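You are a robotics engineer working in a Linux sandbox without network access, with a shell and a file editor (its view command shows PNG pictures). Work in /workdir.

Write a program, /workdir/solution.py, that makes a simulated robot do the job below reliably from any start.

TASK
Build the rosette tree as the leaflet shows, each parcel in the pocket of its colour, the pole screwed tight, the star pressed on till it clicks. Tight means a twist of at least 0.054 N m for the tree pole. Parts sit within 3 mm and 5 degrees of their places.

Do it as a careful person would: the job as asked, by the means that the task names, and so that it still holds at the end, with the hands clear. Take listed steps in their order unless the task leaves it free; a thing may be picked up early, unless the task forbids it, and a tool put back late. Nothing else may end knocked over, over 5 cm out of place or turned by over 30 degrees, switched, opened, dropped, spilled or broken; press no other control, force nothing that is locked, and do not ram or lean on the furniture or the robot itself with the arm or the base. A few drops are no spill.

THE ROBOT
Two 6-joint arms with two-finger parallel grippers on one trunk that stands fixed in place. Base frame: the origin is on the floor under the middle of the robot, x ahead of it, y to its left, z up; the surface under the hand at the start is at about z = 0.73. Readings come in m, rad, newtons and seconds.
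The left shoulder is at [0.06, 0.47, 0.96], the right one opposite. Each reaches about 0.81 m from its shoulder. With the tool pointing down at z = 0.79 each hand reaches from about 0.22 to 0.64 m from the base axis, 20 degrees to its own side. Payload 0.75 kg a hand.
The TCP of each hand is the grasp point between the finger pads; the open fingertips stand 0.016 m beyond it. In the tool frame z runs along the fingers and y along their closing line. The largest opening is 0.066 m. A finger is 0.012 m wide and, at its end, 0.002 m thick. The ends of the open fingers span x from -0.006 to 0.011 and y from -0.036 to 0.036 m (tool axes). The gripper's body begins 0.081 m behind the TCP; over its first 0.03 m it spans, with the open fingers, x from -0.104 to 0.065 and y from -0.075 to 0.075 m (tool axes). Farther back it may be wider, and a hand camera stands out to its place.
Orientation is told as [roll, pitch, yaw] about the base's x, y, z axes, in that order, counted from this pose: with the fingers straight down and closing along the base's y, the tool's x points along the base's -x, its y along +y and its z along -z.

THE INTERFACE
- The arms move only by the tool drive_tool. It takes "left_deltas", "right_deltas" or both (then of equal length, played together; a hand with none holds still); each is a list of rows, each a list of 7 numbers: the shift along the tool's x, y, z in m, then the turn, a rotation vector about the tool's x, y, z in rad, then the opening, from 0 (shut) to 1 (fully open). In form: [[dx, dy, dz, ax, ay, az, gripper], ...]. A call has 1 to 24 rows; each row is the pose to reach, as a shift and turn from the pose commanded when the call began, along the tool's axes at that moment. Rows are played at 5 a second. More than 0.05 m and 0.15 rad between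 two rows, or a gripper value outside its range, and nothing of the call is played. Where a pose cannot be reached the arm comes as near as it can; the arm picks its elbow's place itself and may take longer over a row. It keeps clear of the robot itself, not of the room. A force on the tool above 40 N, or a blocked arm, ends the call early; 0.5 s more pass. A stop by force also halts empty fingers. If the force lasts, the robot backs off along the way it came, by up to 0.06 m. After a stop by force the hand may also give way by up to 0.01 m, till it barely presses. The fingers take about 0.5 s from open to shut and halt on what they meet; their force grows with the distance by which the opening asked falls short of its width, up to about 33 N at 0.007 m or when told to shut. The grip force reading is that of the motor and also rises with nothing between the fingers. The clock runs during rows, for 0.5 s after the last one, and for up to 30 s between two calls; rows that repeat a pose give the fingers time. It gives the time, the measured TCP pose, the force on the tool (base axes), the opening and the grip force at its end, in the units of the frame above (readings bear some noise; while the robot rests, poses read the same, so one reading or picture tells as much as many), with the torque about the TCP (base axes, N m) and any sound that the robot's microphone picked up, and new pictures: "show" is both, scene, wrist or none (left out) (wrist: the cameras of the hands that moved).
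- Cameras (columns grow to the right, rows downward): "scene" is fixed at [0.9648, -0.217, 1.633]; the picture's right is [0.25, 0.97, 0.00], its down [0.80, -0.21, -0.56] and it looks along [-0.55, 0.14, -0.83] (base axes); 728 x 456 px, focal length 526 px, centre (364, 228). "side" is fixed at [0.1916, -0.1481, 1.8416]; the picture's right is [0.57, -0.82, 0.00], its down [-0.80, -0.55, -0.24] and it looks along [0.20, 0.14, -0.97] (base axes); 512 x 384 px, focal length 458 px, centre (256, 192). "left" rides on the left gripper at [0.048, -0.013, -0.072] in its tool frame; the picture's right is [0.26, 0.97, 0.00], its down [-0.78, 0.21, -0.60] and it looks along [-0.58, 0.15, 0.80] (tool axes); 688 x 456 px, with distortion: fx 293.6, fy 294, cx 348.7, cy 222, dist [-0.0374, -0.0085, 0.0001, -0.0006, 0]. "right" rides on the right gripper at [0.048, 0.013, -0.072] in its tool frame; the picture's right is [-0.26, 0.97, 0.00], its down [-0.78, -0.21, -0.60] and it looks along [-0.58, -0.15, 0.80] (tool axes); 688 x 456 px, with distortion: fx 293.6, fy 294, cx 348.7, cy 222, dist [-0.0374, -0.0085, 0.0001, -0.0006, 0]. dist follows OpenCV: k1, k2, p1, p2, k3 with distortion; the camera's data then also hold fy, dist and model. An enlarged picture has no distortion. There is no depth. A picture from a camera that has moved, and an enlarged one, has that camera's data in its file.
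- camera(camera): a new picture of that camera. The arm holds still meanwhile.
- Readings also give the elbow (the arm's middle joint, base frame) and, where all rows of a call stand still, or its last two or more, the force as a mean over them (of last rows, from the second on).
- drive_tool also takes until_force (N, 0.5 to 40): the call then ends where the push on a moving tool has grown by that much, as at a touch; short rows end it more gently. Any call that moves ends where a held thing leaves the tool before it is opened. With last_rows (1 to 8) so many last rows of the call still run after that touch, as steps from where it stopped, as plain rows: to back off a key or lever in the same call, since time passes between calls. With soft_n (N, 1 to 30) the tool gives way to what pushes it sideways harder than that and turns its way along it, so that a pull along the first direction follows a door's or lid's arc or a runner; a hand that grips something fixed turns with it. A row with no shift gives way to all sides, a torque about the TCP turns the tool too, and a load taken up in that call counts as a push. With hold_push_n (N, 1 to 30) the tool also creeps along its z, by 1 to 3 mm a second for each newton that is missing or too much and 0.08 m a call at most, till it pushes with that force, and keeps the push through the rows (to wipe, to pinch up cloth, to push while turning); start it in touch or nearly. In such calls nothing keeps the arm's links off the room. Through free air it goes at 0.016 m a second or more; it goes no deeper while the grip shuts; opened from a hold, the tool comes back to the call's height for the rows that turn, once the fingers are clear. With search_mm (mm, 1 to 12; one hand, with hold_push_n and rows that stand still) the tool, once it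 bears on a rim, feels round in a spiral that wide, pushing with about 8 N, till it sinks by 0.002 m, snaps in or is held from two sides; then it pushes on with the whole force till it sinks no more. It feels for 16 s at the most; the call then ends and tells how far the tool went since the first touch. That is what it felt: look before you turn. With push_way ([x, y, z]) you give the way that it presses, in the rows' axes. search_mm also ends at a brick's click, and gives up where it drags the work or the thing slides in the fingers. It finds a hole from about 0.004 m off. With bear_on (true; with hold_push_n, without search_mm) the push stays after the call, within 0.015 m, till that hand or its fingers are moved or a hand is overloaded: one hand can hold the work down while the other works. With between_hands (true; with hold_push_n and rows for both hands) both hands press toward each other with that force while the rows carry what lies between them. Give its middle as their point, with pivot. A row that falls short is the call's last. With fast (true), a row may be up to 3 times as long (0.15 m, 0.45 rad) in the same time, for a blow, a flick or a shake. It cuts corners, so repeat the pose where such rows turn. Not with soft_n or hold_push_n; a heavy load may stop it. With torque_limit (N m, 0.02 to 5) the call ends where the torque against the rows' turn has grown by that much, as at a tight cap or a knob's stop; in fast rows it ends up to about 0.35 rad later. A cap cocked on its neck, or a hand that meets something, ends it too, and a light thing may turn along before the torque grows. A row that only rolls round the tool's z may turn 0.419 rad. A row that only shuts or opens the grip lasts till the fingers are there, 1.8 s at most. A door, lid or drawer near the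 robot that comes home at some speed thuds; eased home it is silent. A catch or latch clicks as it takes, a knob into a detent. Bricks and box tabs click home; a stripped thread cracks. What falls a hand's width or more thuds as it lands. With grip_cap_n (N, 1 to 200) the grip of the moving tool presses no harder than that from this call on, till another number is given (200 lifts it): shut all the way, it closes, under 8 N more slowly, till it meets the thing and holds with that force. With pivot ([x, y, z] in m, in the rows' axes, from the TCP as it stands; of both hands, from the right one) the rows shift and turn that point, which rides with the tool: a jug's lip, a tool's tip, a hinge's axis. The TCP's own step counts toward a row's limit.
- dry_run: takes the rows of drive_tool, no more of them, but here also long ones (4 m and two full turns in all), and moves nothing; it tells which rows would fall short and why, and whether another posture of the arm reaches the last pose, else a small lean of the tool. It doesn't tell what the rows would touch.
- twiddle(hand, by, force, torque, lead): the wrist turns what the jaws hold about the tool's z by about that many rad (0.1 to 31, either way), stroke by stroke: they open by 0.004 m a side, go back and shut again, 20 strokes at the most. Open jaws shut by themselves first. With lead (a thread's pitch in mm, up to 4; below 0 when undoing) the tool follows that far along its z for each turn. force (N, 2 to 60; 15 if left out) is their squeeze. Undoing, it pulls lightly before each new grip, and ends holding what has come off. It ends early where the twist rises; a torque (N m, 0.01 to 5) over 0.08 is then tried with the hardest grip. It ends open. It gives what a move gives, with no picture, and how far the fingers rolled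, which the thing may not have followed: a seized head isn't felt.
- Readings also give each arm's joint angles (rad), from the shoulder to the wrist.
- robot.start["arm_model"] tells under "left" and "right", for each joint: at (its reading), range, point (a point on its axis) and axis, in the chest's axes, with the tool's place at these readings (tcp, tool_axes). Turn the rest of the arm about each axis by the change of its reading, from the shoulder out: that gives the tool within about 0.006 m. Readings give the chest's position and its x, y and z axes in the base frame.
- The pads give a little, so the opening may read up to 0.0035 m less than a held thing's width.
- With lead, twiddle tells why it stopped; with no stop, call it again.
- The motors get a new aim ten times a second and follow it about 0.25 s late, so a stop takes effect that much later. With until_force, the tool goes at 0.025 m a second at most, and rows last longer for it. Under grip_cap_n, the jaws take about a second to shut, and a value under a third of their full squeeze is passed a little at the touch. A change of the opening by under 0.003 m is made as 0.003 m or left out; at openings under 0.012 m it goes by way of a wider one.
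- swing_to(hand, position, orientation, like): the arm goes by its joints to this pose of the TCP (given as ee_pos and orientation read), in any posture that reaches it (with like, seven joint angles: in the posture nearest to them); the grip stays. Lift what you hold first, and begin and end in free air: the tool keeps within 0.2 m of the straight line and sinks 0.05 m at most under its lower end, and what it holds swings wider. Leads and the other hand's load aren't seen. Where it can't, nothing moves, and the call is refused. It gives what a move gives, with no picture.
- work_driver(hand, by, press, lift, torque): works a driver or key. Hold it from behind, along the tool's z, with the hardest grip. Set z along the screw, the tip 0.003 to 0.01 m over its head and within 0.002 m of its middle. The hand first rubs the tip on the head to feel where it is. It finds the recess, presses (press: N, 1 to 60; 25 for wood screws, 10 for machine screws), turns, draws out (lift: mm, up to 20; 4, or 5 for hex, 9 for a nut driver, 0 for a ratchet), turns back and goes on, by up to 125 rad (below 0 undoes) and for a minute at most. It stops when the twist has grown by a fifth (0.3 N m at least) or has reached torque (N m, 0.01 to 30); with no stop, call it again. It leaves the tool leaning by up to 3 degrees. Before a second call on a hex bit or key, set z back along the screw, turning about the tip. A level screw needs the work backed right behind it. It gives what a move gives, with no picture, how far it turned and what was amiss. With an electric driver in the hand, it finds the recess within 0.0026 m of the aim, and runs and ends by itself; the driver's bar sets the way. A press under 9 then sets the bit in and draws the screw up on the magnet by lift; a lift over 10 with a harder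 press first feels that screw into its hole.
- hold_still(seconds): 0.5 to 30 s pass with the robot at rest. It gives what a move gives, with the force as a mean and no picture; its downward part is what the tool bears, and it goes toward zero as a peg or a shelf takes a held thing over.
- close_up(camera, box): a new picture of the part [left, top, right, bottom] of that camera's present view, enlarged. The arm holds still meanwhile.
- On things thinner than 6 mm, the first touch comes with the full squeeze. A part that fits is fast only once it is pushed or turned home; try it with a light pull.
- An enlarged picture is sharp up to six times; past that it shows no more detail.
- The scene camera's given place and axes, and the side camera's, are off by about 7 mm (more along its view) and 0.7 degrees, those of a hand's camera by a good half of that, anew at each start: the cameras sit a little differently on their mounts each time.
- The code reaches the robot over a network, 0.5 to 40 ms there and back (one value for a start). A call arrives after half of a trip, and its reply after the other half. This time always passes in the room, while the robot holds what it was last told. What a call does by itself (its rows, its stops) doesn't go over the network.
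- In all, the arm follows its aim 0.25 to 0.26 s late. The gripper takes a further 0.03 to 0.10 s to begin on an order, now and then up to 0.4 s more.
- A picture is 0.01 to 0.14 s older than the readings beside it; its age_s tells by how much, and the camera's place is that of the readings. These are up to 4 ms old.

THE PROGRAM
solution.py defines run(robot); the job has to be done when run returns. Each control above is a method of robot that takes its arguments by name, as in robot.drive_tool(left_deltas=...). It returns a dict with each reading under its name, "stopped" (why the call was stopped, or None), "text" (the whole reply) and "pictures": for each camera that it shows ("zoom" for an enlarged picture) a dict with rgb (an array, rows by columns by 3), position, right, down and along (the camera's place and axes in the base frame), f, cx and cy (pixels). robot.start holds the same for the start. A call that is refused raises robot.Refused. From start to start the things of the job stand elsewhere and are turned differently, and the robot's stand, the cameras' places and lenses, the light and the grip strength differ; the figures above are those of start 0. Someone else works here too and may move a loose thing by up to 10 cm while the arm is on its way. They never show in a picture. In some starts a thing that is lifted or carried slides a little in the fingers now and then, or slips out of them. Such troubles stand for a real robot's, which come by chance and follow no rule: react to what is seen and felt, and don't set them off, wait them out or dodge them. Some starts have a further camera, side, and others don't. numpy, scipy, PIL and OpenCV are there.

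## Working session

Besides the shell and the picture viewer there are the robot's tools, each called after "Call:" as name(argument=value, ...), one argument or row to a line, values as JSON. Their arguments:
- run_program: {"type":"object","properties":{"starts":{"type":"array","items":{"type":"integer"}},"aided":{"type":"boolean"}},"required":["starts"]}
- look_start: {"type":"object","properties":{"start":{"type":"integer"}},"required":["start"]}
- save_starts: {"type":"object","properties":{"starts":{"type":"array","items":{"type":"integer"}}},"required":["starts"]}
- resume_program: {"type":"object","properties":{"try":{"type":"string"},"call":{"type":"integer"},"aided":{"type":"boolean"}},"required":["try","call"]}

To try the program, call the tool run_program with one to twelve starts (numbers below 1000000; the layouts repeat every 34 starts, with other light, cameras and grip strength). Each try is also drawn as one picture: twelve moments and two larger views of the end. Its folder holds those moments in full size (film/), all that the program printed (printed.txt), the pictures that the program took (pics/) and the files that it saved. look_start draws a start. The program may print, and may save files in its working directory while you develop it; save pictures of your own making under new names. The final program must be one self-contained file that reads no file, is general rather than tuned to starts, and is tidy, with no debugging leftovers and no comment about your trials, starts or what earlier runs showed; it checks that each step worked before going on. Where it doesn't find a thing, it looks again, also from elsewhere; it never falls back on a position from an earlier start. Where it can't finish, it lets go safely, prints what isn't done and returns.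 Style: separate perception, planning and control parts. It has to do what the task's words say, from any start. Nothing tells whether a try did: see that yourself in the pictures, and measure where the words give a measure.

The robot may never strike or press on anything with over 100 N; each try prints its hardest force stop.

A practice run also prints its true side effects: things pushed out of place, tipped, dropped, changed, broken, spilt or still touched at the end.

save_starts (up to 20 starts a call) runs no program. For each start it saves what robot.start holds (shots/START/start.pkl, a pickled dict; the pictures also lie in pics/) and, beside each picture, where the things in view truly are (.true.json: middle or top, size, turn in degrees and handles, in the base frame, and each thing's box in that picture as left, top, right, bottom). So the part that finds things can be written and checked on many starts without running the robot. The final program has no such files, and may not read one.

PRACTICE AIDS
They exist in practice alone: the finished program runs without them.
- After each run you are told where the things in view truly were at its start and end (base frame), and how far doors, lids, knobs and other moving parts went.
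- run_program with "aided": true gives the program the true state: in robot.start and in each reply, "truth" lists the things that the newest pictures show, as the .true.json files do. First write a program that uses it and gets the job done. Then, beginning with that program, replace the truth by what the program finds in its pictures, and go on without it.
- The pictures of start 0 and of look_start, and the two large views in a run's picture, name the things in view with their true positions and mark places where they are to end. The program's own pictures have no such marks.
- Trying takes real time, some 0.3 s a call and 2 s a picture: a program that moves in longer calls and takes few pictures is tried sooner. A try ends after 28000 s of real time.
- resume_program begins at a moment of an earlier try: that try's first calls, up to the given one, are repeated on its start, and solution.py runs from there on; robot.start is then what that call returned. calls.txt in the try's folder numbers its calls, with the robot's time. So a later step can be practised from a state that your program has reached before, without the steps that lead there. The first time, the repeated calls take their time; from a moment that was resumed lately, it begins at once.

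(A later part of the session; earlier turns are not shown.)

```bash
cd /workdir && cat src/00_header.py src/10_geometry.py src/15_shapes.py
```

```text
"""Builds the rosette tree: parcels, pole, trunk, rosettes with beads between them, and the star."""

import itertools
import math

import cv2
import numpy as np
from scipy.spatial.transform import Rotation

FULL_OPENING = 0.066
TABLE, MAT = 0.730, 0.739


# =============================================================================================
# Geometry and kinematics
# =============================================================================================

UP = np.array([0.0, 0.0, 1.0])
TOOL_DOWN = np.diag([-1.0, 1.0, -1.0])


def unit(v):
    return v / np.linalg.norm(v, axis=-1, keepdims=True)


def wrap(angle, period=2 * np.pi):
    return (angle + period / 2) % period - period / 2


def rot_z(a):
    c, s = math.cos(a), math.sin(a)
    return np.array([[c, -s, 0.0], [s, c, 0.0], [0.0, 0.0, 1.0]])


def rot_y(a):
    c, s = math.cos(a), math.sin(a)
    return np.array([[c, 0.0, s], [0.0, 1.0, 0.0], [-s, 0.0, c]])


def rot_exp(vector):
    return cv2.Rodrigues(np.asarray(vector, float))[0]


def rot_log(matrix):
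    return Rotation.from_matrix(matrix).as_rotvec()


def rot_between(a, b):
    """The smallest rotation that takes the unit vector a to b."""
    axis = np.cross(a, b)
    sine = np.linalg.norm(axis)
    return np.eye(3) if sine < 1e-9 else rot_exp(axis / sine * math.atan2(sine, a @ b))


def angle_between(a, b):
    return math.atan2(np.linalg.norm(np.cross(a, b)), a @ b)


def level(heading):
    return np.array([math.cos(heading), math.sin(heading), 0.0])


def tool_axes(heading, lean):
    """Tool axes with a level closing line, the fingers leaning from straight down to `heading`."""
    return rot_z(heading) @ rot_y(-lean) @ TOOL_DOWN


class Pose:
    """A rigid transform with the rotation R and the position p."""

    def __init__(self, R=None, p=(0.0, 0.0, 0.0)):
        self.R = np.eye(3) if R is None else R
        self.p = np.array(p, float)

    def __matmul__(self, other):
        return Pose(self.R @ other.R, self.R @ other.p + self.p)

    def inverse(self):
        return Pose(self.R.T, -self.R.T @ self.p)

    def apply(self, points):
        return np.asarray(points) @ self.R.T + self.p

    def shifted(self, shift):
        return Pose(self.R, self.p + shift)

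    def turned(self, rotation, centre):
        return Pose(rotation @ self.R, rotation @ (self.p - centre) + centre)

    def gap(self, other):
        """Distance and angle to another pose."""
        cosine = (np.sum(self.R * other.R) - 1) / 2
        return np.linalg.norm(self.p - other.p), math.acos(min(1.0, max(-1.0, cosine)))

    def towards(self, other, part):
        turn = rot_exp(part * rot_log(self.R.T @ other.R))
        return Pose(self.R @ turn, self.p + part * (other.p - self.p))


class Linkage:
    """One arm's kinematics. Joints: waist, shoulder, elbow, forearm roll, wrist pitch, roll."""

    JOINTS = [0, 1, 3, 4, 5, 6]

    def __init__(self, model, chest):
        points = np.array(model["point"])[self.JOINTS]
        axes = np.array(model["axis"])[self.JOINTS]
        forearm, hand = points[4] - points[2], np.array(model["tcp"]) - points[4]
        self.signs = np.sign([axes[0, 2], 1, 1, axes[3] @ forearm, 1, axes[5] @ hand])
        at = self.from_readings(model["at"])
        self.shoulder = points[1] + np.round(chest, 2)
        self.upper = (rot_z(at[0]) @ rot_y(at[1])).T @ (points[2] - points[1]) * [1, 0, 1]
        self.forearm, self.hand = np.linalg.norm(forearm), np.linalg.norm(hand)
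        self.limits = np.sort(np.array(model["range"])[self.JOINTS] * self.signs[:, None])

    def from_readings(self, angles):
        return np.array(angles)[self.JOINTS] * self.signs

    def to_readings(self, q):
        return np.insert(q * self.signs, 2, 0.0).tolist()

    def chain(self, q):
        """Elbow, wrist, tool pose and the joints' axes."""
        waist = rot_z(q[0])
        fore = waist @ rot_y(q[1] + q[2])
        rolled = fore @ rot_z(q[3])
        R = rolled @ rot_y(q[4]) @ rot_z(q[5])
        elbow = self.shoulder + waist @ rot_y(q[1]) @ self.upper
        wrist = elbow + self.forearm * fore[:, 2]
        axes = np.array([UP, waist[:, 1], waist[:, 1], fore[:, 2], rolled[:, 1], R[:, 2]])
        return elbow, wrist, Pose(R, wrist + self.hand * R[:, 2]), axes

    def forward(self, q):
        return self.chain(q)[2]

    def jacobian(self, q):
        elbow, wrist, tool, axes = self.chain(q)
        origins = np.array([self.shoulder, self.shoulder, elbow, wrist, wrist, wrist])
        return np.vstack([np.cross(axes, tool.p - origins).T, axes.T])

    def inverse(self, pose, near=None):
        """Joint angles for a pose, with the wrist posture nearest to `near`; None if too far."""
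        x, y, z = pose.p - self.hand * pose.R[:, 2] - self.shoulder
        upper, crook = math.hypot(self.upper[0], self.upper[2]), math.atan2(*self.upper[::2])
        cosine = (x * x + y * y + z * z - upper ** 2 - self.forearm ** 2) / (2 * upper * self.forearm)
        if abs(cosine) >= 1:
            return None
        bend = math.acos(cosine)
        rise = math.atan2(self.forearm * math.sin(bend), upper + self.forearm * cosine)
        arm = [math.atan2(y, x), math.atan2(math.hypot(x, y), z) - rise - crook, bend + crook]
        rest = (rot_z(arm[0]) @ rot_y(arm[1] + arm[2])).T @ pose.R
        roll, pitch = math.atan2(rest[1, 2], rest[0, 2]), math.acos(min(1.0, max(-1.0, rest[2, 2])))
        if abs(wrap(roll - (0.0 if near is None else near[3]))) > np.pi / 2:
            roll, pitch = wrap(roll + np.pi), -pitch
        last = (rot_z(roll) @ rot_y(pitch)).T @ rest
        return np.array(arm + [roll, pitch, math.atan2(last[1, 0], last[0, 0])])
# =============================================================================================
# The shapes of the parts and of the hand
# =============================================================================================

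class Solid:
    """A surface of quadrilaterals that knows which of its edges a camera sees.

    Each loft is a stack of closed rings, listed so that the outside is on the right when one
    walks along the rings' own way (counter-clockwise) with the next ring overhead. It comes with
    one material per band; bands whose material is None only hide other things.
    """

    def __init__(self, *lofts):
        quads, materials, edges, sides = [], [], [], []
        for rings, bands in lofts:
            count, first = rings.shape[1], len(quads)
            for k, j in itertools.product(range(len(bands)), range(count)):
                here, after = first + k * count + j, (j + 1) % count
                quads.append([rings[k, j], rings[k, after], rings[k + 1, after], rings[k + 1, j]])
                materials.append(bands[k])
                edges.append([rings[k, after], rings[k + 1, after]])
                sides.append([here, here - j + after])
                if k:
                    edges.append([rings[k, j], rings[k, after]])
                    sides.append([here, here - count])
        self.quads, self.materials = np.array(quads), np.array(materials, object)
        normals = np.cross(self.quads[:, 2] - self.quads[:, 0], self.quads[:, 3] - self.quads[:, 1])
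        self.areas, self.normals = np.linalg.norm(normals, axis=1) / 2, unit(normals)
        drawn = np.array([m is not None for m in materials])[np.array(sides)].all(1)
        self.edges, self.sides = np.array(edges)[drawn], np.array(sides)[drawn]
        self.sharp = (self.normals[self.sides[:, 0]] * self.normals[self.sides[:, 1]]).sum(1) < 0.8

    def facing(self, eye):
        return ((eye - self.quads[:, 0]) * self.normals).sum(1) > 0

    def hides(self, points, eye):
        """Which points lie behind this solid, seen from `eye`."""
        front = self.facing(eye)
        quads, normals, rays = self.quads[front] - eye, self.normals[front], points - eye
        walls = np.cross(np.roll(quads, -1, axis=1), quads)
        within = (rays @ walls.reshape(-1, 3).T).reshape(len(points), -1, 4).min(2) >= -1e-14
        return (within & (rays @ normals.T < (quads[:, 0] * normals).sum(1) - 1.5e-4)).any(1)

    def outline(self, eye, spacing):
        """Points and directions along the creases and contours that are seen from `eye`."""
        front = self.facing(eye)[self.sides].sum(1)
        edges = self.edges[(front == 1) | (self.sharp & (front == 2))]
        spans = edges[:, 1] - edges[:, 0]
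        ends = np.cumsum(np.linalg.norm(spans, axis=1))
        places = np.arange(spacing / 2, ends[-1], spacing)
        which = np.searchsorted(ends, places)
        along = unit(spans[which])
        points = edges[which, 1] - along * (ends[which] - places)[:, None]
        seen = ~self.hides(points, eye)
        return points[seen], along[seen]


def ring(xy, z):
    return np.c_[xy, np.full(len(xy), z)]


def lathe(profile, bands, count=24):
    """A loft round the z axis through (radius, height) points in millimetres, from the foot up."""
    angles = np.arange(count) * 2 * np.pi / count
    circle = np.c_[np.cos(angles), np.sin(angles)] * 2 / (1 + math.cos(np.pi / count))
    return np.array([ring(r * circle, z) for r, z in profile]) / 1000, bands


def prism(polygon, profile, bands, centre=(0, 0)):
    """A loft of a polygon through (scale, height) points, in millimetres."""
    return np.array([ring(scale * np.array(polygon) + centre, z) for scale, z in profile]) / 1000, bands


SQUARE = [(0.5, -0.5), (0.5, 0.5), (-0.5, 0.5), (-0.5, -0.5)]
BORE = [(6.5, 0), (5.55, -0.95)]
POCKETS = [("blue", -1, -1), ("red", -1, 1), ("red", 1, -1), ("blue", 1, 1)]
POCKET_SPACING, POCKET_DEPTH = 0.036, 0.008
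POLE_LENGTH, STUD_LENGTH = 0.227, 0.006

# Each part's frame lies in the middle of its top; the star's at the mouth of its socket.
BEAD = Solid(lathe([(8.8, -10), (10.1, -8.5), (10.8, -6.7), (11, -5), (10.8, -3.3), (10.1, -1.5), (8.8, 0)]
                   + BORE + [(5.55, -9)], ["red"] * 7 + ["bore"] * 2))
TRUNK = Solid(lathe([(0, -50), (13, -50), (13, -0.2), (12.8, 0)] + BORE + [(5.55, -49)], ["brown"] * 4 + ["bore"] * 2))
CUP = Solid(lathe([(0, -32), (14, -32), (14, 0), (6.3, 0), (6.3, -20)], ["wood"] * 3 + ["bore"]))
POLE = Solid(lathe([(0, -233), (3, -233), (3, -227), (5, -227), (5, -1.8), (3.2, 0), (0, 0)],
                   ["steel"] * 2 + ["wood"] * 4))


def base_solid(size=120, pocket=27, spacing=36, depth=8, hole=3.5):
    lofts = [prism(SQUARE, [(size, -8), (size, 0), (size - 1, 0)], ["brown"] * 2),
             lathe([(8, 0), (hole, 0), (hole, -depth)], ["brown", "bore"])]
    for colour, *corner in POCKETS:
        rings, bands = prism(SQUARE, [(size / 2, 0), (pocket, 0), (pocket, -depth), (0, -depth)],
                             ["brown", "brown", colour], spacing * np.array(corner))
        rings[0, :, :2] += (size / 4 - spacing) * np.array(corner) / 1000
        lofts.append((rings, bands))
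    return Solid(*lofts)


BASE = base_solid()


def parcel_solid(colour):
    return Solid(prism(SQUARE, [(0, -24), (26, -24), (26, 0), (0, 0)], [colour] * 3))


def rosette_solid(colour, diameter):
    return Solid(lathe([(diameter / 2, -19), (11, -11), (11, 0)] + BORE + [(5.55, -14)],
                       [None, "wood", "wood", "bore", "bore"]))


def star_solid():
    angles = np.pi / 2 + np.arange(10) * np.pi / 5
    points = np.c_[np.cos(angles), np.sin(angles)] * np.tile([25, 12.3], 5)[:, None]
    rings, bands = prism(points, [(0, -4), (1, -4), (1, 4), (0, 4)], ["glitter"] * 3, (0, 27))
    socket = lathe([(5.3, 10), (5.3, 1), (6.3, 0), (9.7, 0), (9.7, 16), (0, 16)], ["bore"] * 2 + ["gold"] * 3)
    return Solid((rings[..., [2, 0, 1]], bands), socket)


STAR = star_solid()


def finger_lofts(width):
    """Both fingers at an opening, in the tool's frame."""
    sections = [(-72, -20, 20, 7.5, 29), (-52, -29, 28, 6.8, 28), (-34, -22.5, 17, 5.0, 25), (16.3, -1.6, 8.3, 0, 1.6)]
    rings = np.array([ring([(x1, y0), (x1, y1), (x0, y1), (x0, y0)], z) for z, x0, x1, y0, y1 in sections])
    rings = np.r_[rings, rings[-1:] * 0 + rings[-1].mean(0)] / 1000 + [0, width / 2, 0]
    return [(side, [None, None, "black", "black"]) for side in (rings, rings[:, ::-1] * [1, -1, 1])]
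```

```bash
cd /workdir && cat src/20_control.py src/30_views.py
```

```text
# =============================================================================================
# Control
# =============================================================================================

class Trouble(Exception):
    """A step did not go as planned."""


class Arm:
    """Moves one arm to true poses, making up for its encoder offsets, sag and friction.

    `motor` holds the joint angles as the motors read them, `q` the true ones.
    """

    ROW_SHIFT, ROW_TURN, ROW_JOINT = 0.04, 0.13, 0.2
    AT_REST = np.array([3, 3, 3, 8, 8, 8]) * 1e-4

    def __init__(self, robot, side):
        self.robot, self.side = robot, side
        self.links = Linkage(robot.start["arm_model"][side], robot.start["chest position"])
        self.offsets = np.zeros(6)
        self.lens_error = Pose()
        self.learned_lag = {1: np.zeros(6), -1: np.zeros(6)}
        self.opening = 1.0
        self.note(robot.start)
        self.aim, self.aim_joints = self.links.forward(self.motor), self.motor.copy()

    # ----- readings

    def note(self, reply):
        """Takes over the readings of a reply; the fine TCP reading refines the coarse joints."""
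        def read(name):
            return reply[f"{self.side}_{name}"]
        coarse = self.links.from_readings(read("joint angles"))
        model = self.links.forward(coarse)
        axes = Rotation.from_euler("xyz", read("orientation")).as_matrix() @ TOOL_DOWN
        miss = np.r_[read("ee_pos") - model.p, rot_log(axes @ model.R.T)]
        weights = 1 / np.array([1e-4] * 3 + [1.2e-3] * 3)
        J = self.links.jacobian(coarse) * weights[:, None]
        self.motor = coarse + np.linalg.solve(J.T @ J + np.eye(6) / 7e-4 ** 2, J.T @ (miss * weights))
        self.width, self.force = read("grip_width"), np.array(read("force"))
        self.reply = reply

    @property
    def q(self):
        return self.motor + self.offsets

    @property
    def pose(self):
        return self.links.forward(self.q)

    # ----- the joints' friction

    def lag(self, q, way):
        """How far each joint stands from its command while it turns in the direction `way`."""
        upper = math.sin(q[1] + 0.2)
        fore = math.sin(q[1] + q[2])
        hand = self.links.forward(q).R[:, 2] @ level(q[0])
        rising = np.array([-3.2, -3.3 + 8 * upper + 1.1 * fore + 3.5 * hand, -4.5 + 4.2 * fore + 1.7 * hand,
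                           -3.5, -4.5 + 3.8 * hand, -4.5]) * 1e-3 + self.learned_lag[1]
        falling = np.array([2.4, 5.6 + 28.8 * upper + 21.5 * fore + 4.9 * hand, 14 * fore - 1.9 * hand,
                            4.5, 2.8 + 6 * hand, 3.0]) * 1e-3 + self.learned_lag[-1]
        return (rising * (1 + way) + falling * (1 - way)) / 2

    def learn_lag(self, moved, rate):
        for way in (1, -1):
            surprise = self.motor - self.aim_joints - self.lag(self.q, way)
            sliding = moved * way > 3 * self.AT_REST
            self.learned_lag[way] += rate * np.clip(surprise, -0.01, 0.01) * sliding * [1, 1, 1, 0, 1, 0]

    # ----- moves

    def play(self, commands, opening=None, **options):
        """Plays motor commands, one a row, in as few calls as the row limits allow."""
        if opening is not None:
            self.opening = opening
        rows, last = [], self.aim
        for command in commands:
            pose = self.links.forward(command)
            shift, turn = last.gap(pose)
            parts = int(max(shift / 0.049, turn / 0.147)) + 1
            rows += [last.towards(pose, k / parts) for k in range(1, parts)] + [pose]
            last = pose
        for first in range(0, len(rows), 24):
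            batch = rows[first:first + 24]
            back = self.aim.inverse()
            deltas = [[*step.p, *rot_log(step.R), self.opening] for step in (back @ row for row in batch)]
            deltas = np.array(deltas).tolist()
            self.note(self.robot.drive_tool(**{f"{self.side}_deltas": deltas}, **options))
            self.aim = batch[-1]
            if self.reply["stopped"]:
                self.aim, self.aim_joints = self.links.forward(self.motor), self.motor.copy()
                raise Trouble(f"the {self.side} arm was stopped: {self.reply['stopped']}")
        self.aim_joints = np.array(commands[-1])

    def follow(self, path, pace=1.0, rest=1, learn=True, **options):
        """Goes through true joint waypoints, leading each joint by its friction."""
        points = [self.q]
        for target in path:
            start = points[-1]
            probes = [self.links.forward(start + (target - start) * k / 4) for k in range(5)]
            shift, turn = 4 * np.max([a.gap(b) for a, b in zip(probes, probes[1:])], axis=0)
            size = max(shift / self.ROW_SHIFT, turn / self.ROW_TURN, np.abs(target - start).max() / self.ROW_JOINT)
            count = int(size / pace) + 1
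            points += [start + (target - start) * k / count for k in range(1, count + 1)]
        points = np.array(points)
        steps = np.diff(points, axis=0)
        commands = [q - self.offsets - self.lag(q, np.clip(step / self.AT_REST / 2, -1, 1))
                    for q, step in zip(points[1:], steps)]
        self.play(commands + commands[-1:] * rest, **options)
        if learn:
            self.learn_lag(steps[-1], 0.15)

    def line(self, goal, spacing=0.02, **options):
        """Goes straight to a pose."""
        start, path = self.pose, [self.q]
        shift, turn = start.gap(goal)
        count = int(max(shift / spacing, turn / 0.1)) + 1
        for k in range(1, count + 1):
            path.append(self.solve(start.towards(goal, k / count), path[-1]))
        self.follow(path[1:], **options)

    def solve(self, pose, near=None):
        q = self.links.inverse(pose, self.q if near is None else near)
        if q is None:
            raise Trouble(f"a pose is out of the {self.side} arm's reach")
        return q

    def settle(self, goal, within=0.0005, turn_within=0.008, tries=8, weights=(1, 1, 1)):
        """Nudges the joints in free air till the tool rests at `goal`; gives the miss left."""
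        extra, last_way = np.zeros(6), np.zeros(6)
        for attempt in range(tries + 1):
            now = self.pose
            miss = np.r_[goal.p - now.p, rot_log(goal.R @ now.R.T)]
            distance = np.linalg.norm(miss[:3] * weights)
            if attempt == tries or (distance < within and np.linalg.norm(miss[3:]) < turn_within):
                break
            scale = np.r_[weights, [0.06] * 3]
            J = self.links.jacobian(self.q) * scale[:, None]
            step = np.linalg.solve(J.T @ J + 0.012 ** 2 * np.eye(6), J.T @ (miss * scale))
            way = np.sign(step) * (np.abs(step) > self.AT_REST)
            extra *= way == last_way
            before = self.motor
            self.play([before + (step + extra) * np.abs(way) - self.lag(self.q, way)] * 2)
            extra += 0.7 * np.clip(step - (self.motor - before), -0.006, 0.006) * np.abs(way)
            last_way = way
        return distance

    def relax(self):
        """Takes the strain out of the joints, so that they do not creep."""
        self.play([self.motor - self.lag(self.q, 0)])

    def swing(self, q):
        """Goes by the joints to true angles in free air; the command is known exactly after it."""
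        command = q - self.offsets
        pose = self.links.forward(command)
        angles = Rotation.from_matrix(pose.R @ TOOL_DOWN).as_euler("xyz")
        self.note(self.robot.swing_to(hand=self.side, position=pose.p.tolist(), orientation=angles.tolist(),
                                      like=self.links.to_readings(command)))
        self.aim, self.aim_joints = pose, command

    def grip(self, width, rows=4, **options):
        """Sets the fingers' opening, in metres, and waits for them."""
        self.play([self.aim_joints] * rows, opening=float(np.clip(width / FULL_OPENING, 0, 1)), **options)

    # ----- the hand's camera

    def true_camera(self, view):
        """Where the camera truly was when it took a picture."""
        mount = self.links.forward(view.motor).inverse() @ view.read
        return self.links.forward(view.motor + self.offsets) @ self.lens_error @ mount

    def look(self, box=None):
        if box is None:
            picture = self.robot.camera(camera=self.side)["pictures"][self.side]
        else:
            picture = self.robot.close_up(camera=self.side, box=[int(b) for b in box])["pictures"]["zoom"]
        view = View(picture, self.side)
        view.motor, view.tool, view.width = self.motor, self.pose, self.width
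        view.pose = self.true_camera(view)
        view.screens = [(Solid(*finger_lofts(self.width + 0.001)), view.tool)]
        return view
# =============================================================================================
# Perception: pictures and self-calibration
# =============================================================================================

class View:
    """A picture with its camera; `read` is the camera's pose as told, `pose` the true one."""

    def __init__(self, picture, side):
        self.side = side
        self.rgb = np.ascontiguousarray(picture["rgb"])
        f = picture["f"]
        self.K = np.array([[f, 0, picture["cx"]], [0, picture.get("fy", f), picture["cy"]], [0, 0, 1.0]])
        self.dist = np.array(picture.get("dist", np.zeros(5)), float)
        axes = np.array([picture["right"], picture["down"], picture["along"]]).T
        self.read = self.pose = Pose(Rotation.from_matrix(axes).as_matrix(), picture["position"])
        self.size = self.rgb.shape[1::-1]
        self.screens, self.cache = [], {}

    def blurred(self, sigma):
        level = max(-1, round(2 * math.log2(sigma)))
        if level not in self.cache:
            self.cache[level] = cv2.GaussianBlur(self.rgb.astype(np.float32), (0, 0), 2 ** (level / 2))
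        return self.cache[level]

    def project(self, points):
        """Pixels of world points; those behind or far beside the camera land outside."""
        local = (np.asarray(points) - self.pose.p) @ self.pose.R
        xy = local[..., :2] / np.maximum(local[..., 2:], 1e-4)
        r2 = np.minimum((xy ** 2).sum(-1, keepdims=True), 3.0)
        xy = xy * (1 + r2 * (self.dist[0] + r2 * self.dist[1]))
        return xy * [self.K[0, 0], self.K[1, 1]] + self.K[:2, 2]

    def normalised(self, pixels):
        pixels = np.asarray(pixels, float).reshape(-1, 1, 2)
        return cv2.undistortPointsIter(pixels, self.K, self.dist, None, None, (3, 20, 1e-9))[:, 0]

    def rays(self, pixels):
        xy = self.normalised(pixels)
        return unit(np.c_[xy, np.ones(len(xy))]) @ self.pose.R.T

    def onto_level(self, pixels, height):
        rays = self.rays(pixels)
        return self.pose.p + rays * ((height - self.pose.p[2]) / rays[:, 2:])

    def inside(self, pixels, border=0):
        return ((pixels >= border) & (pixels <= np.array(self.size) - 1 - border)).all(-1)


def find_features(view, sift):
    """SIFT features away from the black fingers: normalised places and descriptors."""
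    grey = cv2.cvtColor(view.rgb, cv2.COLOR_RGB2GRAY)
    bright = np.percentile(grey, 80)
    dark = (cv2.GaussianBlur(view.rgb.max(2), (0, 0), 1.5) < 0.33 * bright).astype(np.uint8)
    dark = cv2.dilate(cv2.morphologyEx(dark, cv2.MORPH_OPEN, np.ones((15, 15))), np.ones((17, 17)))
    keys, descriptors = sift.detectAndCompute(cv2.convertScaleAbs(grey, alpha=140 / bright), 1 - dark)
    return view.normalised([k.pt for k in keys]), np.sqrt(descriptors / descriptors.sum(1, keepdims=True))


def match_features(first, second):
    """Index pairs of features that look alike and agree on one relative pose."""
    distance = np.sqrt(np.maximum(2 - 2 * first[1] @ second[1].T, 0))
    best, nearest = distance.argmin(1), np.partition(distance, 1, axis=1)
    mutual = distance.argmin(0)[best] == np.arange(len(best))
    a = np.flatnonzero((nearest[:, 0] < 0.78 * nearest[:, 1]) & mutual)
    if len(a) < 16:
        return []
    _, agree = cv2.findEssentialMat(first[0][a], second[0][best[a]], np.eye(3), cv2.USAC_FAST, 0.99, 0.003, 300)
    if agree is None or agree.sum() < 12:
        return []
    a = a[agree.ravel() > 0]
    return zip(a, best[a])


def find_tracks(views):
    """Features seen in three views or more, as arrays: view index, track index, normalised place."""
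    sift = cv2.SIFT_create(1000, contrastThreshold=0.02, enable_precise_upscale=True)
    features = [find_features(view, sift) for view in views]
    track_of = {}
    for i, j in itertools.combinations(range(len(views)), 2):
        for a, b in match_features(features[i], features[j]):
            one, other = track_of.setdefault((i, a), {i: a}), track_of.setdefault((j, b), {j: b})
            if not one.keys() & other.keys():
                one.update(other)
                track_of.update(dict.fromkeys(other.items(), one))
    tracks = [t for t in {id(t): t for t in track_of.values()}.values() if len(t) >= 3]
    seen = [(i, k, features[i][0][a]) for k, track in enumerate(tracks) for i, a in track.items()]
    return tuple(np.array(column) for column in zip(*seen))


def sum_by(index, values):
    total = np.zeros((index.max() + 1,) + values.shape[1:])
    np.add.at(total, index, values)
    return total


def calibrate(arms, views):
    """Finds each arm's encoder offsets and its camera's mounting error by bundle adjustment.

    Gives the features' places in the world and the median miss in pixels.
    """
    view_of, track_of, seen = find_tracks(views)
    prior = np.tile([0.03, 0.02, 0.02, 0.06, 0.06, 0.06] + [0.004] * 3 + [0.007] * 2, len(arms))

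    def cameras(x):
        for arm, error in zip(arms.values(), x.reshape(len(arms), -1)):
            arm.offsets, arm.lens_error = error[:6].copy(), Pose(rot_exp([*error[9:], 0]), error[6:9])
        poses = [arms[v.side].true_camera(v) for v in views]
        return np.array([c.p for c in poses]), np.array([c.R for c in poses])

    x = np.zeros(len(prior))
    P, R = cameras(x)
    rays = unit(np.einsum("nij,nj->ni", R[view_of], np.c_[seen, np.ones(len(seen))]))
    across = np.eye(3) - rays[:, :, None] * rays[:, None, :]
    points = np.linalg.solve(sum_by(track_of, across + 1e-3 * np.eye(3)),
                             sum_by(track_of, across @ P[view_of][..., None] + 1e-3 * (P[view_of] + 0.4 * rays)[..., None]))[..., 0]
    f = views[0].K[0, 0]
    for step in range(14):
        P, R = cameras(x)
        moves = [cameras(x + 1e-6 * e) for e in np.eye(len(x))]
        by_error = np.stack([np.c_[p - P, rot_log(r @ R.transpose(0, 2, 1))] for p, r in moves], -1) / 1e-6
        offset = points[track_of] - P[view_of]
        local = np.einsum("nji,nj->ni", R[view_of], offset)
        depth = np.maximum(local[:, 2:], 0.03)
        miss = (local[:, :2] / depth - seen) * f
        slope = np.concatenate([np.tile(np.eye(2), (len(miss), 1, 1)), -(local[:, :2] / depth)[..., None]], 2)
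        J_point = f / depth[..., None] * slope @ R[view_of].transpose(0, 2, 1)
        J_error = np.concatenate([-J_point, np.cross(J_point, offset[:, None])], 2) @ by_error[view_of]
        size = np.linalg.norm(miss, axis=1)
        weight = ((local[:, 2] > 0.03) / (1 + (size / max(0.6, 16 * 0.6 ** step)) ** 2) / 0.25)[:, None, None]
        to_error, to_point = (weight * J_error).transpose(0, 2, 1), (weight * J_point).transpose(0, 2, 1)
        inverse = np.linalg.inv(sum_by(track_of, to_point @ J_point) + 100 * np.eye(3))
        coupling, pull = sum_by(track_of, to_error @ J_point), sum_by(track_of, to_point @ miss[..., None])
        reduced = coupling @ inverse
        H = (to_error @ J_error).sum(0) + np.diag(prior ** -2) - (reduced @ coupling.transpose(0, 2, 1)).sum(0)
        g = (to_error @ miss[..., None]).sum(0)[:, 0] + x / prior ** 2 - (reduced @ pull).sum(0)[:, 0]
        change = -np.linalg.solve(H, g)
        points -= (inverse @ (pull + (change @ coupling)[..., None]))[..., 0]
        x += change
    for view, p, r in zip(views, *cameras(x)):
        view.pose, view.tool = Pose(r, p), arms[view.side].links.forward(view.motor + arms[view.side].offsets)
    return points[sum_by(track_of, 1.0 * (size < 1)) >= 3], np.median(size)
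```

```bash
cd /workdir && cat src/35_fit.py dev/x5.py dev/e14.py dev/e15.py
```

```text
# =============================================================================================
# Perception: fitting a shape's edges to pictures
# =============================================================================================

def sample(image, pixels):
    pixels = pixels.astype(np.float32)
    return cv2.remap(image, pixels[..., 0], pixels[..., 1], cv2.INTER_LINEAR, borderMode=cv2.BORDER_REPLICATE)


class Edges:
    """A solid's outline in one view: pixels, their normals, and how they follow a change of pose."""

    def __init__(self, solid, pose, view, spacing, screens):
        eye = view.pose.p
        points, along = solid.outline(pose.inverse().apply(eye), spacing)
        points, along = pose.apply(points), along @ pose.R.T
        pixels = view.project(points)
        seen = view.inside(pixels, 4)
        for screen, place in screens:
            back = place.inverse()
            seen &= ~screen.hides(back.apply(points), back.apply(eye))
        points, along, self.pixels = points[seen], along[seen], pixels[seen]
        slope = (view.project(points[:, None] + 1e-5 * np.eye(3)) - self.pixels[:, None]) / 1e-5
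        self.by_pose = np.concatenate([slope, np.cross((points - pose.p)[:, :, None], slope, axis=1)], 1)
        tangent = np.einsum("ni,nij->nj", along, slope)
        self.normals = unit(tangent[:, ::-1] * [1, -1] + 1e-9)
        self.scale = view.K[0, 0] / np.linalg.norm(points - eye, axis=1)
        self.weights = np.minimum(np.linalg.norm(tangent, axis=1) / self.scale, 1)
        self.view = view

    def profiles(self, reach, count=15):
        """The strength of the picture's edges at offsets, in pixels, across the outline."""
        step = max(0.5, reach * np.median(self.scale) / count)
        image = self.view.blurred(0.8 * step)
        offsets = np.arange(-count - 1, count + 2) * step
        colours = sample(image, self.pixels[:, None] + offsets[:, None] * self.normals[:, None])
        change = colours[:, 2:] - colours[:, :-2]
        change = np.linalg.norm(change + 1.5 * (change - change.mean(2, keepdims=True)), axis=2)
        return offsets[1:-1], change, colours.mean(2)[:, 1:-1] + 25

    def find(self, reach):
        """For each point the offset of the likeliest edge, and its weight."""
        offsets, change, brightness = self.profiles(reach)
        strength = change / brightness
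        strength = strength / (strength + 0.25)
        peak = (change[:, 1:-1] >= change[:, :-2]) & (change[:, 1:-1] > change[:, 2:])
        score = (strength ** 2 * np.exp(-2 * (offsets / offsets[-1]) ** 2))[:, 1:-1] * peak
        rows, best = np.arange(len(score)), score.argmax(1) + 1
        a, b, c = (change[rows, best + k] for k in (-1, 0, 1))
        fine = np.clip(0.5 * (c - a) / np.maximum(2 * b - a - c, 1e-6), -0.5, 0.5)
        return offsets[best] + fine * (offsets[1] - offsets[0]), strength[rows, best] * peak.any(1)

    def evidence(self, changes, grain):
        """How well the outline lies on edges after each of many small changes of pose."""
        step = max(1.0, grain * np.median(self.scale))
        image = self.view.blurred(0.7 * step)
        pixels = self.pixels + np.einsum("ki,nij->knj", changes, self.by_pose)
        one, other = (sample(image, pixels + side * step * self.normals) for side in (-1, 1))
        change = one - other
        change = np.linalg.norm(change + 1.5 * (change - change.mean(2, keepdims=True)), axis=2)
        strength = change / ((one + other).mean(2) / 2 + 25)
        return (strength / (strength + 0.5) * self.view.inside(pixels)) @ self.weights


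class Fit:
    """A solid's pose as found in some views; `support` is the share of its outline that is there."""

    def __init__(self, solid, views, pose, spread, spacing=0.001, screens=()):
        """`spread` is how far the pose may be from the guess: shifts and turns in base axes."""
        self.solid, self.views, self.spacing = solid, views, spacing
        self.guess = self.pose = pose
        self.prior = np.diag(np.array(spread, float) ** -2) if np.ndim(spread) == 1 else spread
        self.screens = [[*screens, *view.screens] for view in views]
        self.support = self.score = 0.0

    def edges(self):
        found = [Edges(self.solid, self.pose, v, self.spacing, s) for v, s in zip(self.views, self.screens)]
        return [edges for edges in found if len(edges.pixels)]

    def move(self, change):
        self.pose = Pose(rot_exp(change[3:]) @ self.pose.R, self.pose.p + change[:3])

    def search(self, radius, grain, axes=np.eye(3)[:2]):
        """Tries all shifts within a radius along two axes."""
        steps = np.arange(-int(radius / grain), int(radius / grain) + 1) * grain
        shifts = np.array([s for s in itertools.product(steps, steps) if math.hypot(*s) <= radius]) @ axes
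        changes, edges = np.c_[shifts, 0 * shifts], self.edges()
        if edges:
            scores = sum(e.evidence(changes, grain) for e in edges) / sum(e.weights.sum() for e in edges)
            self.move(changes[scores.argmax()])
            self.score, self.guess = scores.max(), self.pose
        return self

    def refine(self, reaches=(0.002, 0.0012, 0.0007, 0.0005)):
        for reach in reaches:
            edges = self.edges()
            if not edges:
                break
            found = [e.find(reach) for e in edges]
            scale = np.concatenate([e.scale for e in edges])
            miss = np.concatenate([offsets for offsets, _ in found]) / scale
            strength = np.concatenate([strength for _, strength in found])
            share = np.concatenate([e.weights for e in edges])
            J = np.concatenate([np.einsum("nij,nj->ni", e.by_pose, e.normals) for e in edges]) / scale[:, None]
            drift = np.r_[self.pose.p - self.guess.p, rot_log(self.pose.R @ self.guess.R.T)]
            change, noise = np.zeros(6), np.hypot(0.0002, 1 / scale)
            for width in (0.6, 0.4, 0.3, 0.25):
                left = miss - J @ change
                weight = share * strength / noise ** 2 / (1 + (left / np.maximum(width * reach, 0.5 / scale)) ** 2) ** 2
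                self.information = J.T @ (weight[:, None] * J) + self.prior
                change = np.linalg.solve(self.information, J.T @ (weight * miss) - self.prior @ drift)
            self.move(change)
            there = (np.abs(miss - J @ change) < noise) & (strength > 0.25)
            self.support, self.length = there @ share / share.sum(), share.sum() * self.spacing
        return self
CAL5={'left': [-0.02107, 0.00244, 0.00072, 0.01541, -0.03959, -0.01833, 0.00445, 0.00176, 0.00222, 0.00509, -0.00204, 0.0], 'right': [-0.0071, 0.00862, -0.00505, -0.02361, 0.0393, 0.04427, -2e-05, -0.00039, 0.00252, 0.00727, -0.0055, 0.0]}
def arms5(robot):
    A={s:Arm(robot,s) for s in('left','right')}
    for s,a in A.items():
        c=np.array(CAL5[s]); a.offsets=c[:6]; a.lens_error=Pose(rot_exp(c[9:]),c[6:9]); a.opening=min(1,a.width/FULL_OPENING)
    return A['left'],A['right']
def park(a):
    s=1 if a.side=='left' else -1
    return a.solve(Pose(tool_axes(0,0.3),[0.25,0.5*s,1.1]),np.zeros(6))
SHOTS=[];NAMES=[]
def zoom_at(a,X,half,name=None):
    v=a.last if hasattr(a,'last') else a.look()
    a.last=v; v=copy.copy(v); v.pose=a.pose@v.tool.inverse()@v.pose
    c=v.project(np.array(X)); d=np.linalg.norm(np.array(X)-v.pose.p); h=min(228,max(38,half/d*294))
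    b=np.array([c[0]-1.5*h,c[1]-h,c[0]+1.5*h,c[1]+h]); b[[0,2]]+=max(0,-b[0])-max(0,b[2]-688); b[[1,3]]+=max(0,-b[1])-max(0,b[3]-456)
    z=a.look(b); z.other=[x.pose for x in ARMS]; z.other=[(p.R,p.p) for p in z.other]; SHOTS.append(z); NAMES.append(name); return z
import copy
def at(X,heading,lean,G=(0.0035,0,0.008)):
    R=tool_axes(heading,lean); return Pose(R,np.array(X)-R@np.array(G))
def rep(a,n): print(n,'res',((a.motor-a.aim_joints)*1e3).round(0),'q',a.q.round(2),'w',a.width,'F',a.force,a.reply[a.side+'_grasp_force'],[l for l in a.reply['text'].split('\n') if 'reach' in l or 'sound' in l.lower() or 'hear' in l])
def done(): save_views('shots.pkl',SHOTS,names=NAMES)
def resumed(robot,cap=None,shut=()):
    robot=Rec(robot); robot.start=dict(robot.start)
    global ARMS
    for k in('arm_model','chest position'):
        if k not in robot.start: robot.start[k]=MODEL5[k]
    ARMS=arms5(robot)
    for a in ARMS:
        if a.side in shut: a.opening=0
        a.swing(a.q-a.lag(a.q,0))
    return robot,*ARMS
def about(a,centre,angle,dz=0.0,**kw):
    s=a.pose; n=int(abs(angle)/0.1)+1; path=[a.q]
    for k in range(1,n+1): path.append(a.solve(s.turned(rot_z(angle*k/n),centre).shifted([0,0,dz*k/n]),path[-1]))
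    a.follow(path[1:],**kw)
MODEL5= {'arm_model': {'left': {'at': [1.05715, 0.32411, 0.0, 1.05086, 0.00052, 1.77779, 1.05575], 'range': [[-3.05433, 3.05433], [-1.81514, 1.22173], [0.0, 0.0], [0.03491, 3.10669], [-3.05433, 3.05433], [-1.8326, 2.19911], [-3.05433, 3.05433]], 'point': [[0.06, 0.47, -0.0481], [0.06, 0.47, 0.0], [0.06, 0.47, 0.0], [0.1347, 0.3376, 0.2654], [0.2311, 0.1668, 0.3044], [0.2793, 0.0814, 0.3238], [0.2787, 0.0824, 0.2191]], 'axis': [[0.0, 0.0, -1.0], [0.8709, 0.4914, 0.0], [0.0, 0.0, 0.0], [0.8709, 0.4914, 0.0], [-0.482, 0.8543, -0.1947], [0.871, 0.4913, -0.0005], [0.0059, -0.0095, 0.9999]], 'slides': [False, False, False, False, False, False, False], 'tcp': [0.2782, 0.0833, 0.1241], 'tool_axes': [[-1.0, 0.0006, 0.0051], [0.0006, 1.0, 0.0095], [-0.0051, 0.0095, -0.9999]]}, 'right': {'at': [0.63198, 0.22829, 0.0, 1.4111, 0.00122, 1.51547, 0.62989], 'range': [[-3.05433, 3.05433], [-1.81514, 1.22173], [0.0, 0.0], [0.03491, 3.10669], [-3.05433, 3.05433], [-1.8326, 2.19911], [-3.05433, 3.05433]], 'point': [[0.06, -0.47, -0.048], [0.06, -0.47, 0.0], [0.06, -0.47, 0.0], [0.1616, -0.3956, 0.2787], [0.3226, -0.2778, 0.265], [0.4031, -0.2188, 0.2581], [0.4019, -0.2195, 0.1534]], 'axis': [[0.0, 0.0, 1.0], [-0.5907, 0.8069, 0.0], [0.0, 0.0, 0.0], [-0.5907, 0.8069, 0.0], [0.805, 0.5893, -0.0687], [-0.5906, 0.8069, 0.0013], [-0.0115, -0.0068, -0.9999]], 'slides': [False, False, False, False, False, False, False], 'tcp': [0.4009, -0.2202, 0.0584], 'tool_axes': [[-0.9999, -0.0011, 0.0107], [-0.0011, 1.0, -0.0068], [-0.0107, -0.0068, -0.9999]]}}, 'chest position': [-0.0001, 0.0002, 0.9601]}
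def odd(r): return [x for x in r.reply['text'].split('\n') if not x.startswith(('left_','right_','chest','t:','right joints','left joints'))]
def lag(self, q, way):
    _, _, tool, axes = self.links.chain(q)
    upper, fore = math.sin(q[1] + 0.2), math.sin(q[1] + q[2])
    weight = axes @ np.cross(UP, tool.R[:, 2])
    hand, roll, pitch = weight[1], weight[3], weight[4]
    rising = np.array([-3.2, -3.3 + 8 * upper + 1.1 * fore + 3.5 * hand, -4.5 + 4.2 * fore + 1.7 * hand,
                       -3.5+4.9*roll-1.1*abs(roll), -4.5 + 4.9 * pitch-1.1*abs(pitch), -4.5]) * 1e-3 + self.learned_lag[1]
    falling = np.array([2.4, 5.6 + 28.8 * upper + 21.5 * fore + 4.9 * hand, 14 * fore - 1.9 * hand,
                        4.5+4.9*roll+1.1*abs(roll), 2.8 + 4.9 * pitch+1.1*abs(pitch), 3.0]) * 1e-3 + self.learned_lag[-1]
    return (rising * (1 + way) + falling * (1 - way)) / 2
Arm.lag=lag
LOG=[]
def step(self,goal,rate,rows=2,wr=0.5):
    now=self.pose; miss=np.r_[goal.p-now.p,rot_log(goal.R@now.R.T)]
    scale=np.r_[1,1,1,[0.06]*3]; J=self.links.jacobian(self.q)*scale[:,None]
    d=np.linalg.solve(J.T@J+0.012**2*np.eye(6),J.T@(miss*scale))
    way=np.sign(d)*(np.abs(d)>self.AT_REST); before=self.motor; target=before+d*np.abs(way)
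    self.play([target-self.lag(self.q,way)]*rows)
    LOG.append((self.side,before,target,way,self.aim_joints,self.motor))
    for w in(1,-1): self.learned_lag[w]+=rate*np.array([1,1,1,wr,wr,wr])*np.clip(self.motor-target,-0.008,0.008)*(way==w)
def run(robot):
    robot,l,r=resumed(robot); l.swing(park(l)); r.swing(park(r)); rng=np.random.default_rng(0)
    P=[((0.50,-0.40,0.80),np.pi/2,0.3),((0.46,-0.1,0.84),0,0.4),((0.40,0.0,0.83),np.pi/2,0.9),((0.33,-0.2,0.80),0.1,0.92),((0.47,-0.06,1.0),1.2,0.92),((0.45,0.05,1.0),0.6,0.92),((0.40,-0.3,0.82),np.pi/2,0.0),((0.44,-0.05,0.88),0.7,1.4)]
    for rate,wr in((0,0),(0.5,0),(0.5,1),(0.85,0.5)):
        E=[]
        r.learned_lag={1:np.zeros(6),-1:np.zeros(6)}
        for p,h,le in P:
            g=Pose(tool_axes(h,le),p); r.swing(r.solve(Pose(g.R,[min(p[0],0.4),p[1],max(p[2],0.95)]),np.zeros(6))); r.line(g.shifted([0,0,0.035]),learn=False)
            for up in(0.018,0.008): step(r,g.shifted([0,0,up]),rate,3,wr)
            g=g.shifted(np.r_[rng.uniform(-1.5e-3,1.5e-3,2),0]); e=[]
            for up in(0.006,0.004,0.002,0.0,-0.003,-0.006):
                step(r,g.shifted([0,0,up]),rate,2,wr); e.append((r.pose.p-g.p-[0,0,up])*1e3)
            E.append(e); r.line(Pose(g.R,[min(p[0],0.4),p[1],max(p[2],0.95)]),learn=False)
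        E=np.array(E); L=np.linalg.norm(E[...,:2],axis=2); print(rate,wr,'lat rms',np.sqrt((L**2).mean(0)).round(2),'max',L.max(0).round(1),'z',np.sqrt((E[...,2]**2).mean(0)).round(2),'by pose',L[:,2:].mean(1).round(1))
    pickle.dump(LOG,open('log.pkl','wb'))
def lag(self, q, way):
    _, _, tool, axes = self.links.chain(q)
    upper, fore = math.sin(q[1] + 0.2), math.sin(q[1] + q[2])
    weight = axes @ np.cross(UP, tool.R[:, 2])
    hand, roll, pitch = weight[1], weight[3], weight[4]
    rising = np.array([-3.2, -3.3 + 8 * upper + 1.1 * fore + 3.5 * hand, -4.5 + 4.2 * fore + 1.7 * hand,
                       -3.5+4.9*roll-1.1*abs(roll), -4.5 + 4.9 * pitch-1.1*abs(pitch), -4.5]) * 1e-3 + self.learned_lag[1]
    falling = np.array([2.4, 5.6 + 28.8 * upper + 21.5 * fore + 4.9 * hand, 14 * fore - 1.9 * hand,
                        4.5+4.9*roll+1.1*abs(roll), 2.8 + 4.9 * pitch+1.1*abs(pitch), 3.0]) * 1e-3 + self.learned_lag[-1]
    return (rising * (1 + way) + falling * (1 - way)) / 2
Arm.lag=lag
LOG=[]
def step(self,goal,rate,rows=2,wr=0.5):
    now=self.pose; miss=np.r_[goal.p-now.p,rot_log(goal.R@now.R.T)]
    scale=np.r_[1,1,1,[0.06]*3]; J=self.links.jacobian(self.q)*scale[:,None]
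    d=np.linalg.solve(J.T@J+0.012**2*np.eye(6),J.T@(miss*scale))
    way=np.sign(d)*(np.abs(d)>self.AT_REST); before=self.motor; target=before+d*np.abs(way)
    self.play([target-self.lag(self.q,way)]*rows)
    LOG.append((self.side,before,target,way,self.aim_joints,self.motor))
    for w in(1,-1): self.learned_lag[w]+=rate*np.array([1,1,1,wr,wr,wr])*np.clip(self.motor-target,-0.008,0.008)*(way==w)

def go(a,pose,**kw): a.follow([a.solve(pose)],**kw)
def run(robot):
    robot,l,r=resumed(robot)
    H=np.array([0.4716,-0.0655,0.7598]); T=H+[0.0,0,0.118]; TOP=np.array([0.4721,-0.0646,0.9897]); G=np.array([0.002,0.001,0.008])
    r.grip(0.025); r.line(at(T,0,1.4,G))
    for gz in (-0.005,-0.015):
        G=np.array([0.001,0.001,gz])
        r.line(at(T,0.7,1.4,G)); r.line(at(T,1.2,1.4,G)); r.settle(at(T,1.2,1.4,G),0.001,tries=4); r.grip(0,rows=5,grip_cap_n=200); print(gz,r.width,r.reply['right_grasp_force'],r.reply['right_ft_torque'])
        for k in range(2): about(r,T,-0.5,pace=0.6); print('  ',r.reply['right_ft_torque'],odd(r))
        r.grip(0.025); r.line(at(T,0.5,1.4,G))
    r.line(r.pose.shifted(-0.08*r.pose.R[:,2])); l.swing(park(l))
    z=unit(np.array([0.988,0.017,-0.155])); x=unit(UP-z*z[2]); S=Pose(np.array([x,np.cross(z,x),z]).T,[0.252,-0.157,0.752])
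    LAM=1.4; G=np.array([0.0025,0.001,0.006])
    def grasp(flip):
        R=tool_axes(np.pi,LAM)@rot_z(np.pi*flip); return Pose(R,np.array([0,0,0.014])-R@G)
    r.opening=0.042/FULL_OPENING
    for flip in(0,1): print(flip,r.solve(S@grasp(flip),np.zeros(6)).round(2),(S@grasp(flip)).R[:,0].round(2))
    flip=int((S@grasp(0)).R[0,0]>0); g=S@grasp(flip)
    r.follow([r.solve(g.shifted([0.03,0,0.2]),np.zeros(6))]); r.line(g.shifted([0.0,0,0.06])); r.relax(); v1=zoom_at(r,S.apply([0,0,0.025]),0.035,'s1')
    r.line(g.shifted([0.02,0.0,0.03])); r.relax(); v2=zoom_at(r,S.apply([0,0,0.025]),0.035,'s2')
    f=Fit(STAR,[v1,v2],S,[.005]*3+[.1]*3).search(0.005,0.001).refine((0.003,0.002,0.0012,0.0007,0.0005)); S=f.pose; print('star',(S.p*1e3).round(1),S.R.round(2).tolist(),f.support)
    g=S@grasp(flip); r.line(g.shifted([0,0,0.02])); r.line(g,pace=0.4); r.settle(g,0.0008,tries=4); zoom_at(r,S.apply([0,0,0.025]),0.035,'at')
    r.grip(0,rows=7,grip_cap_n=14); print('grip',r.width,r.reply['right_grasp_force']); held=r.pose.inverse()@S
    r.line(g.shifted([0,0,0.05])); r.relax(); v=zoom_at(r,(r.pose@held).apply([0,0,0.025]),0.035,'held')
    f=Fit(STAR,[v],r.pose@held,[.003]*3+[.1]*3).refine((0.003,0.002,0.0012,0.0007,0.0005)); print('held',f.support,(f.pose.p-(r.pose@held).p)*1e3,np.degrees(rot_log(f.pose.R@(r.pose@held).R.T))); held=r.pose.inverse()@f.pose
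    r.line(g.shifted([0.02,-0.1,0.22]))
    def over(up,h=0.0): return Pose(rot_z(h+np.pi),TOP+[0,0,up])@held.inverse()
    print('final q',r.solve(over(0.03)).round(2),r.q.round(2))
    r.follow([r.solve(over(0.04).shifted([-0.08,0,0]))]); r.line(over(0.02)); r.line(over(0.008),pace=0.3); r.relax()
    v=zoom_at(r,TOP+[0,0,0.02],0.045,'over')
    f=Fit(STAR,[v],r.pose@held,[.003]*3+[.1]*3).refine((0.003,0.002,0.0012,0.0007,0.0005)); held=r.pose.inverse()@f.pose
    p=Fit(POLE,[v],Pose(None,TOP),[.002,.002,.001,.01,.01,.001],screens=[(STAR,f.pose)]).search(0.004,0.0005).refine(); print('over',f.support,p.support,(f.pose.p-p.pose.p)*1e3,np.degrees(f.pose.R[:2,2])); TOP=p.pose.p
    go(l,Pose(tool_axes(-1.1,1.0),TOP-0.12*level(-1.1)+[0,0,0.03])); l.relax()
    for up in(0.005,0.003,0.001,-0.002,-0.005,-0.008,-0.012,-0.016):
        step(r,over(up),0.5*(up>0),2,0); print(up,((r.pose.p-over(up).p)*1e3).round(1),r.force[2],odd(r))
    zoom_at(l,TOP+[0,0,0.015],0.04,'on_l'); zoom_at(r,TOP+[0,0,0.015],0.04,'on')
    r.relax(); r.grip(0.042); r.line(r.pose.shifted([-0.04,0,0])); r.relax(); zoom_at(l,TOP+[0,0,0.015],0.04,'free_l'); zoom_at(r,TOP+[0,0,0.015],0.04,'free')
    done()
```

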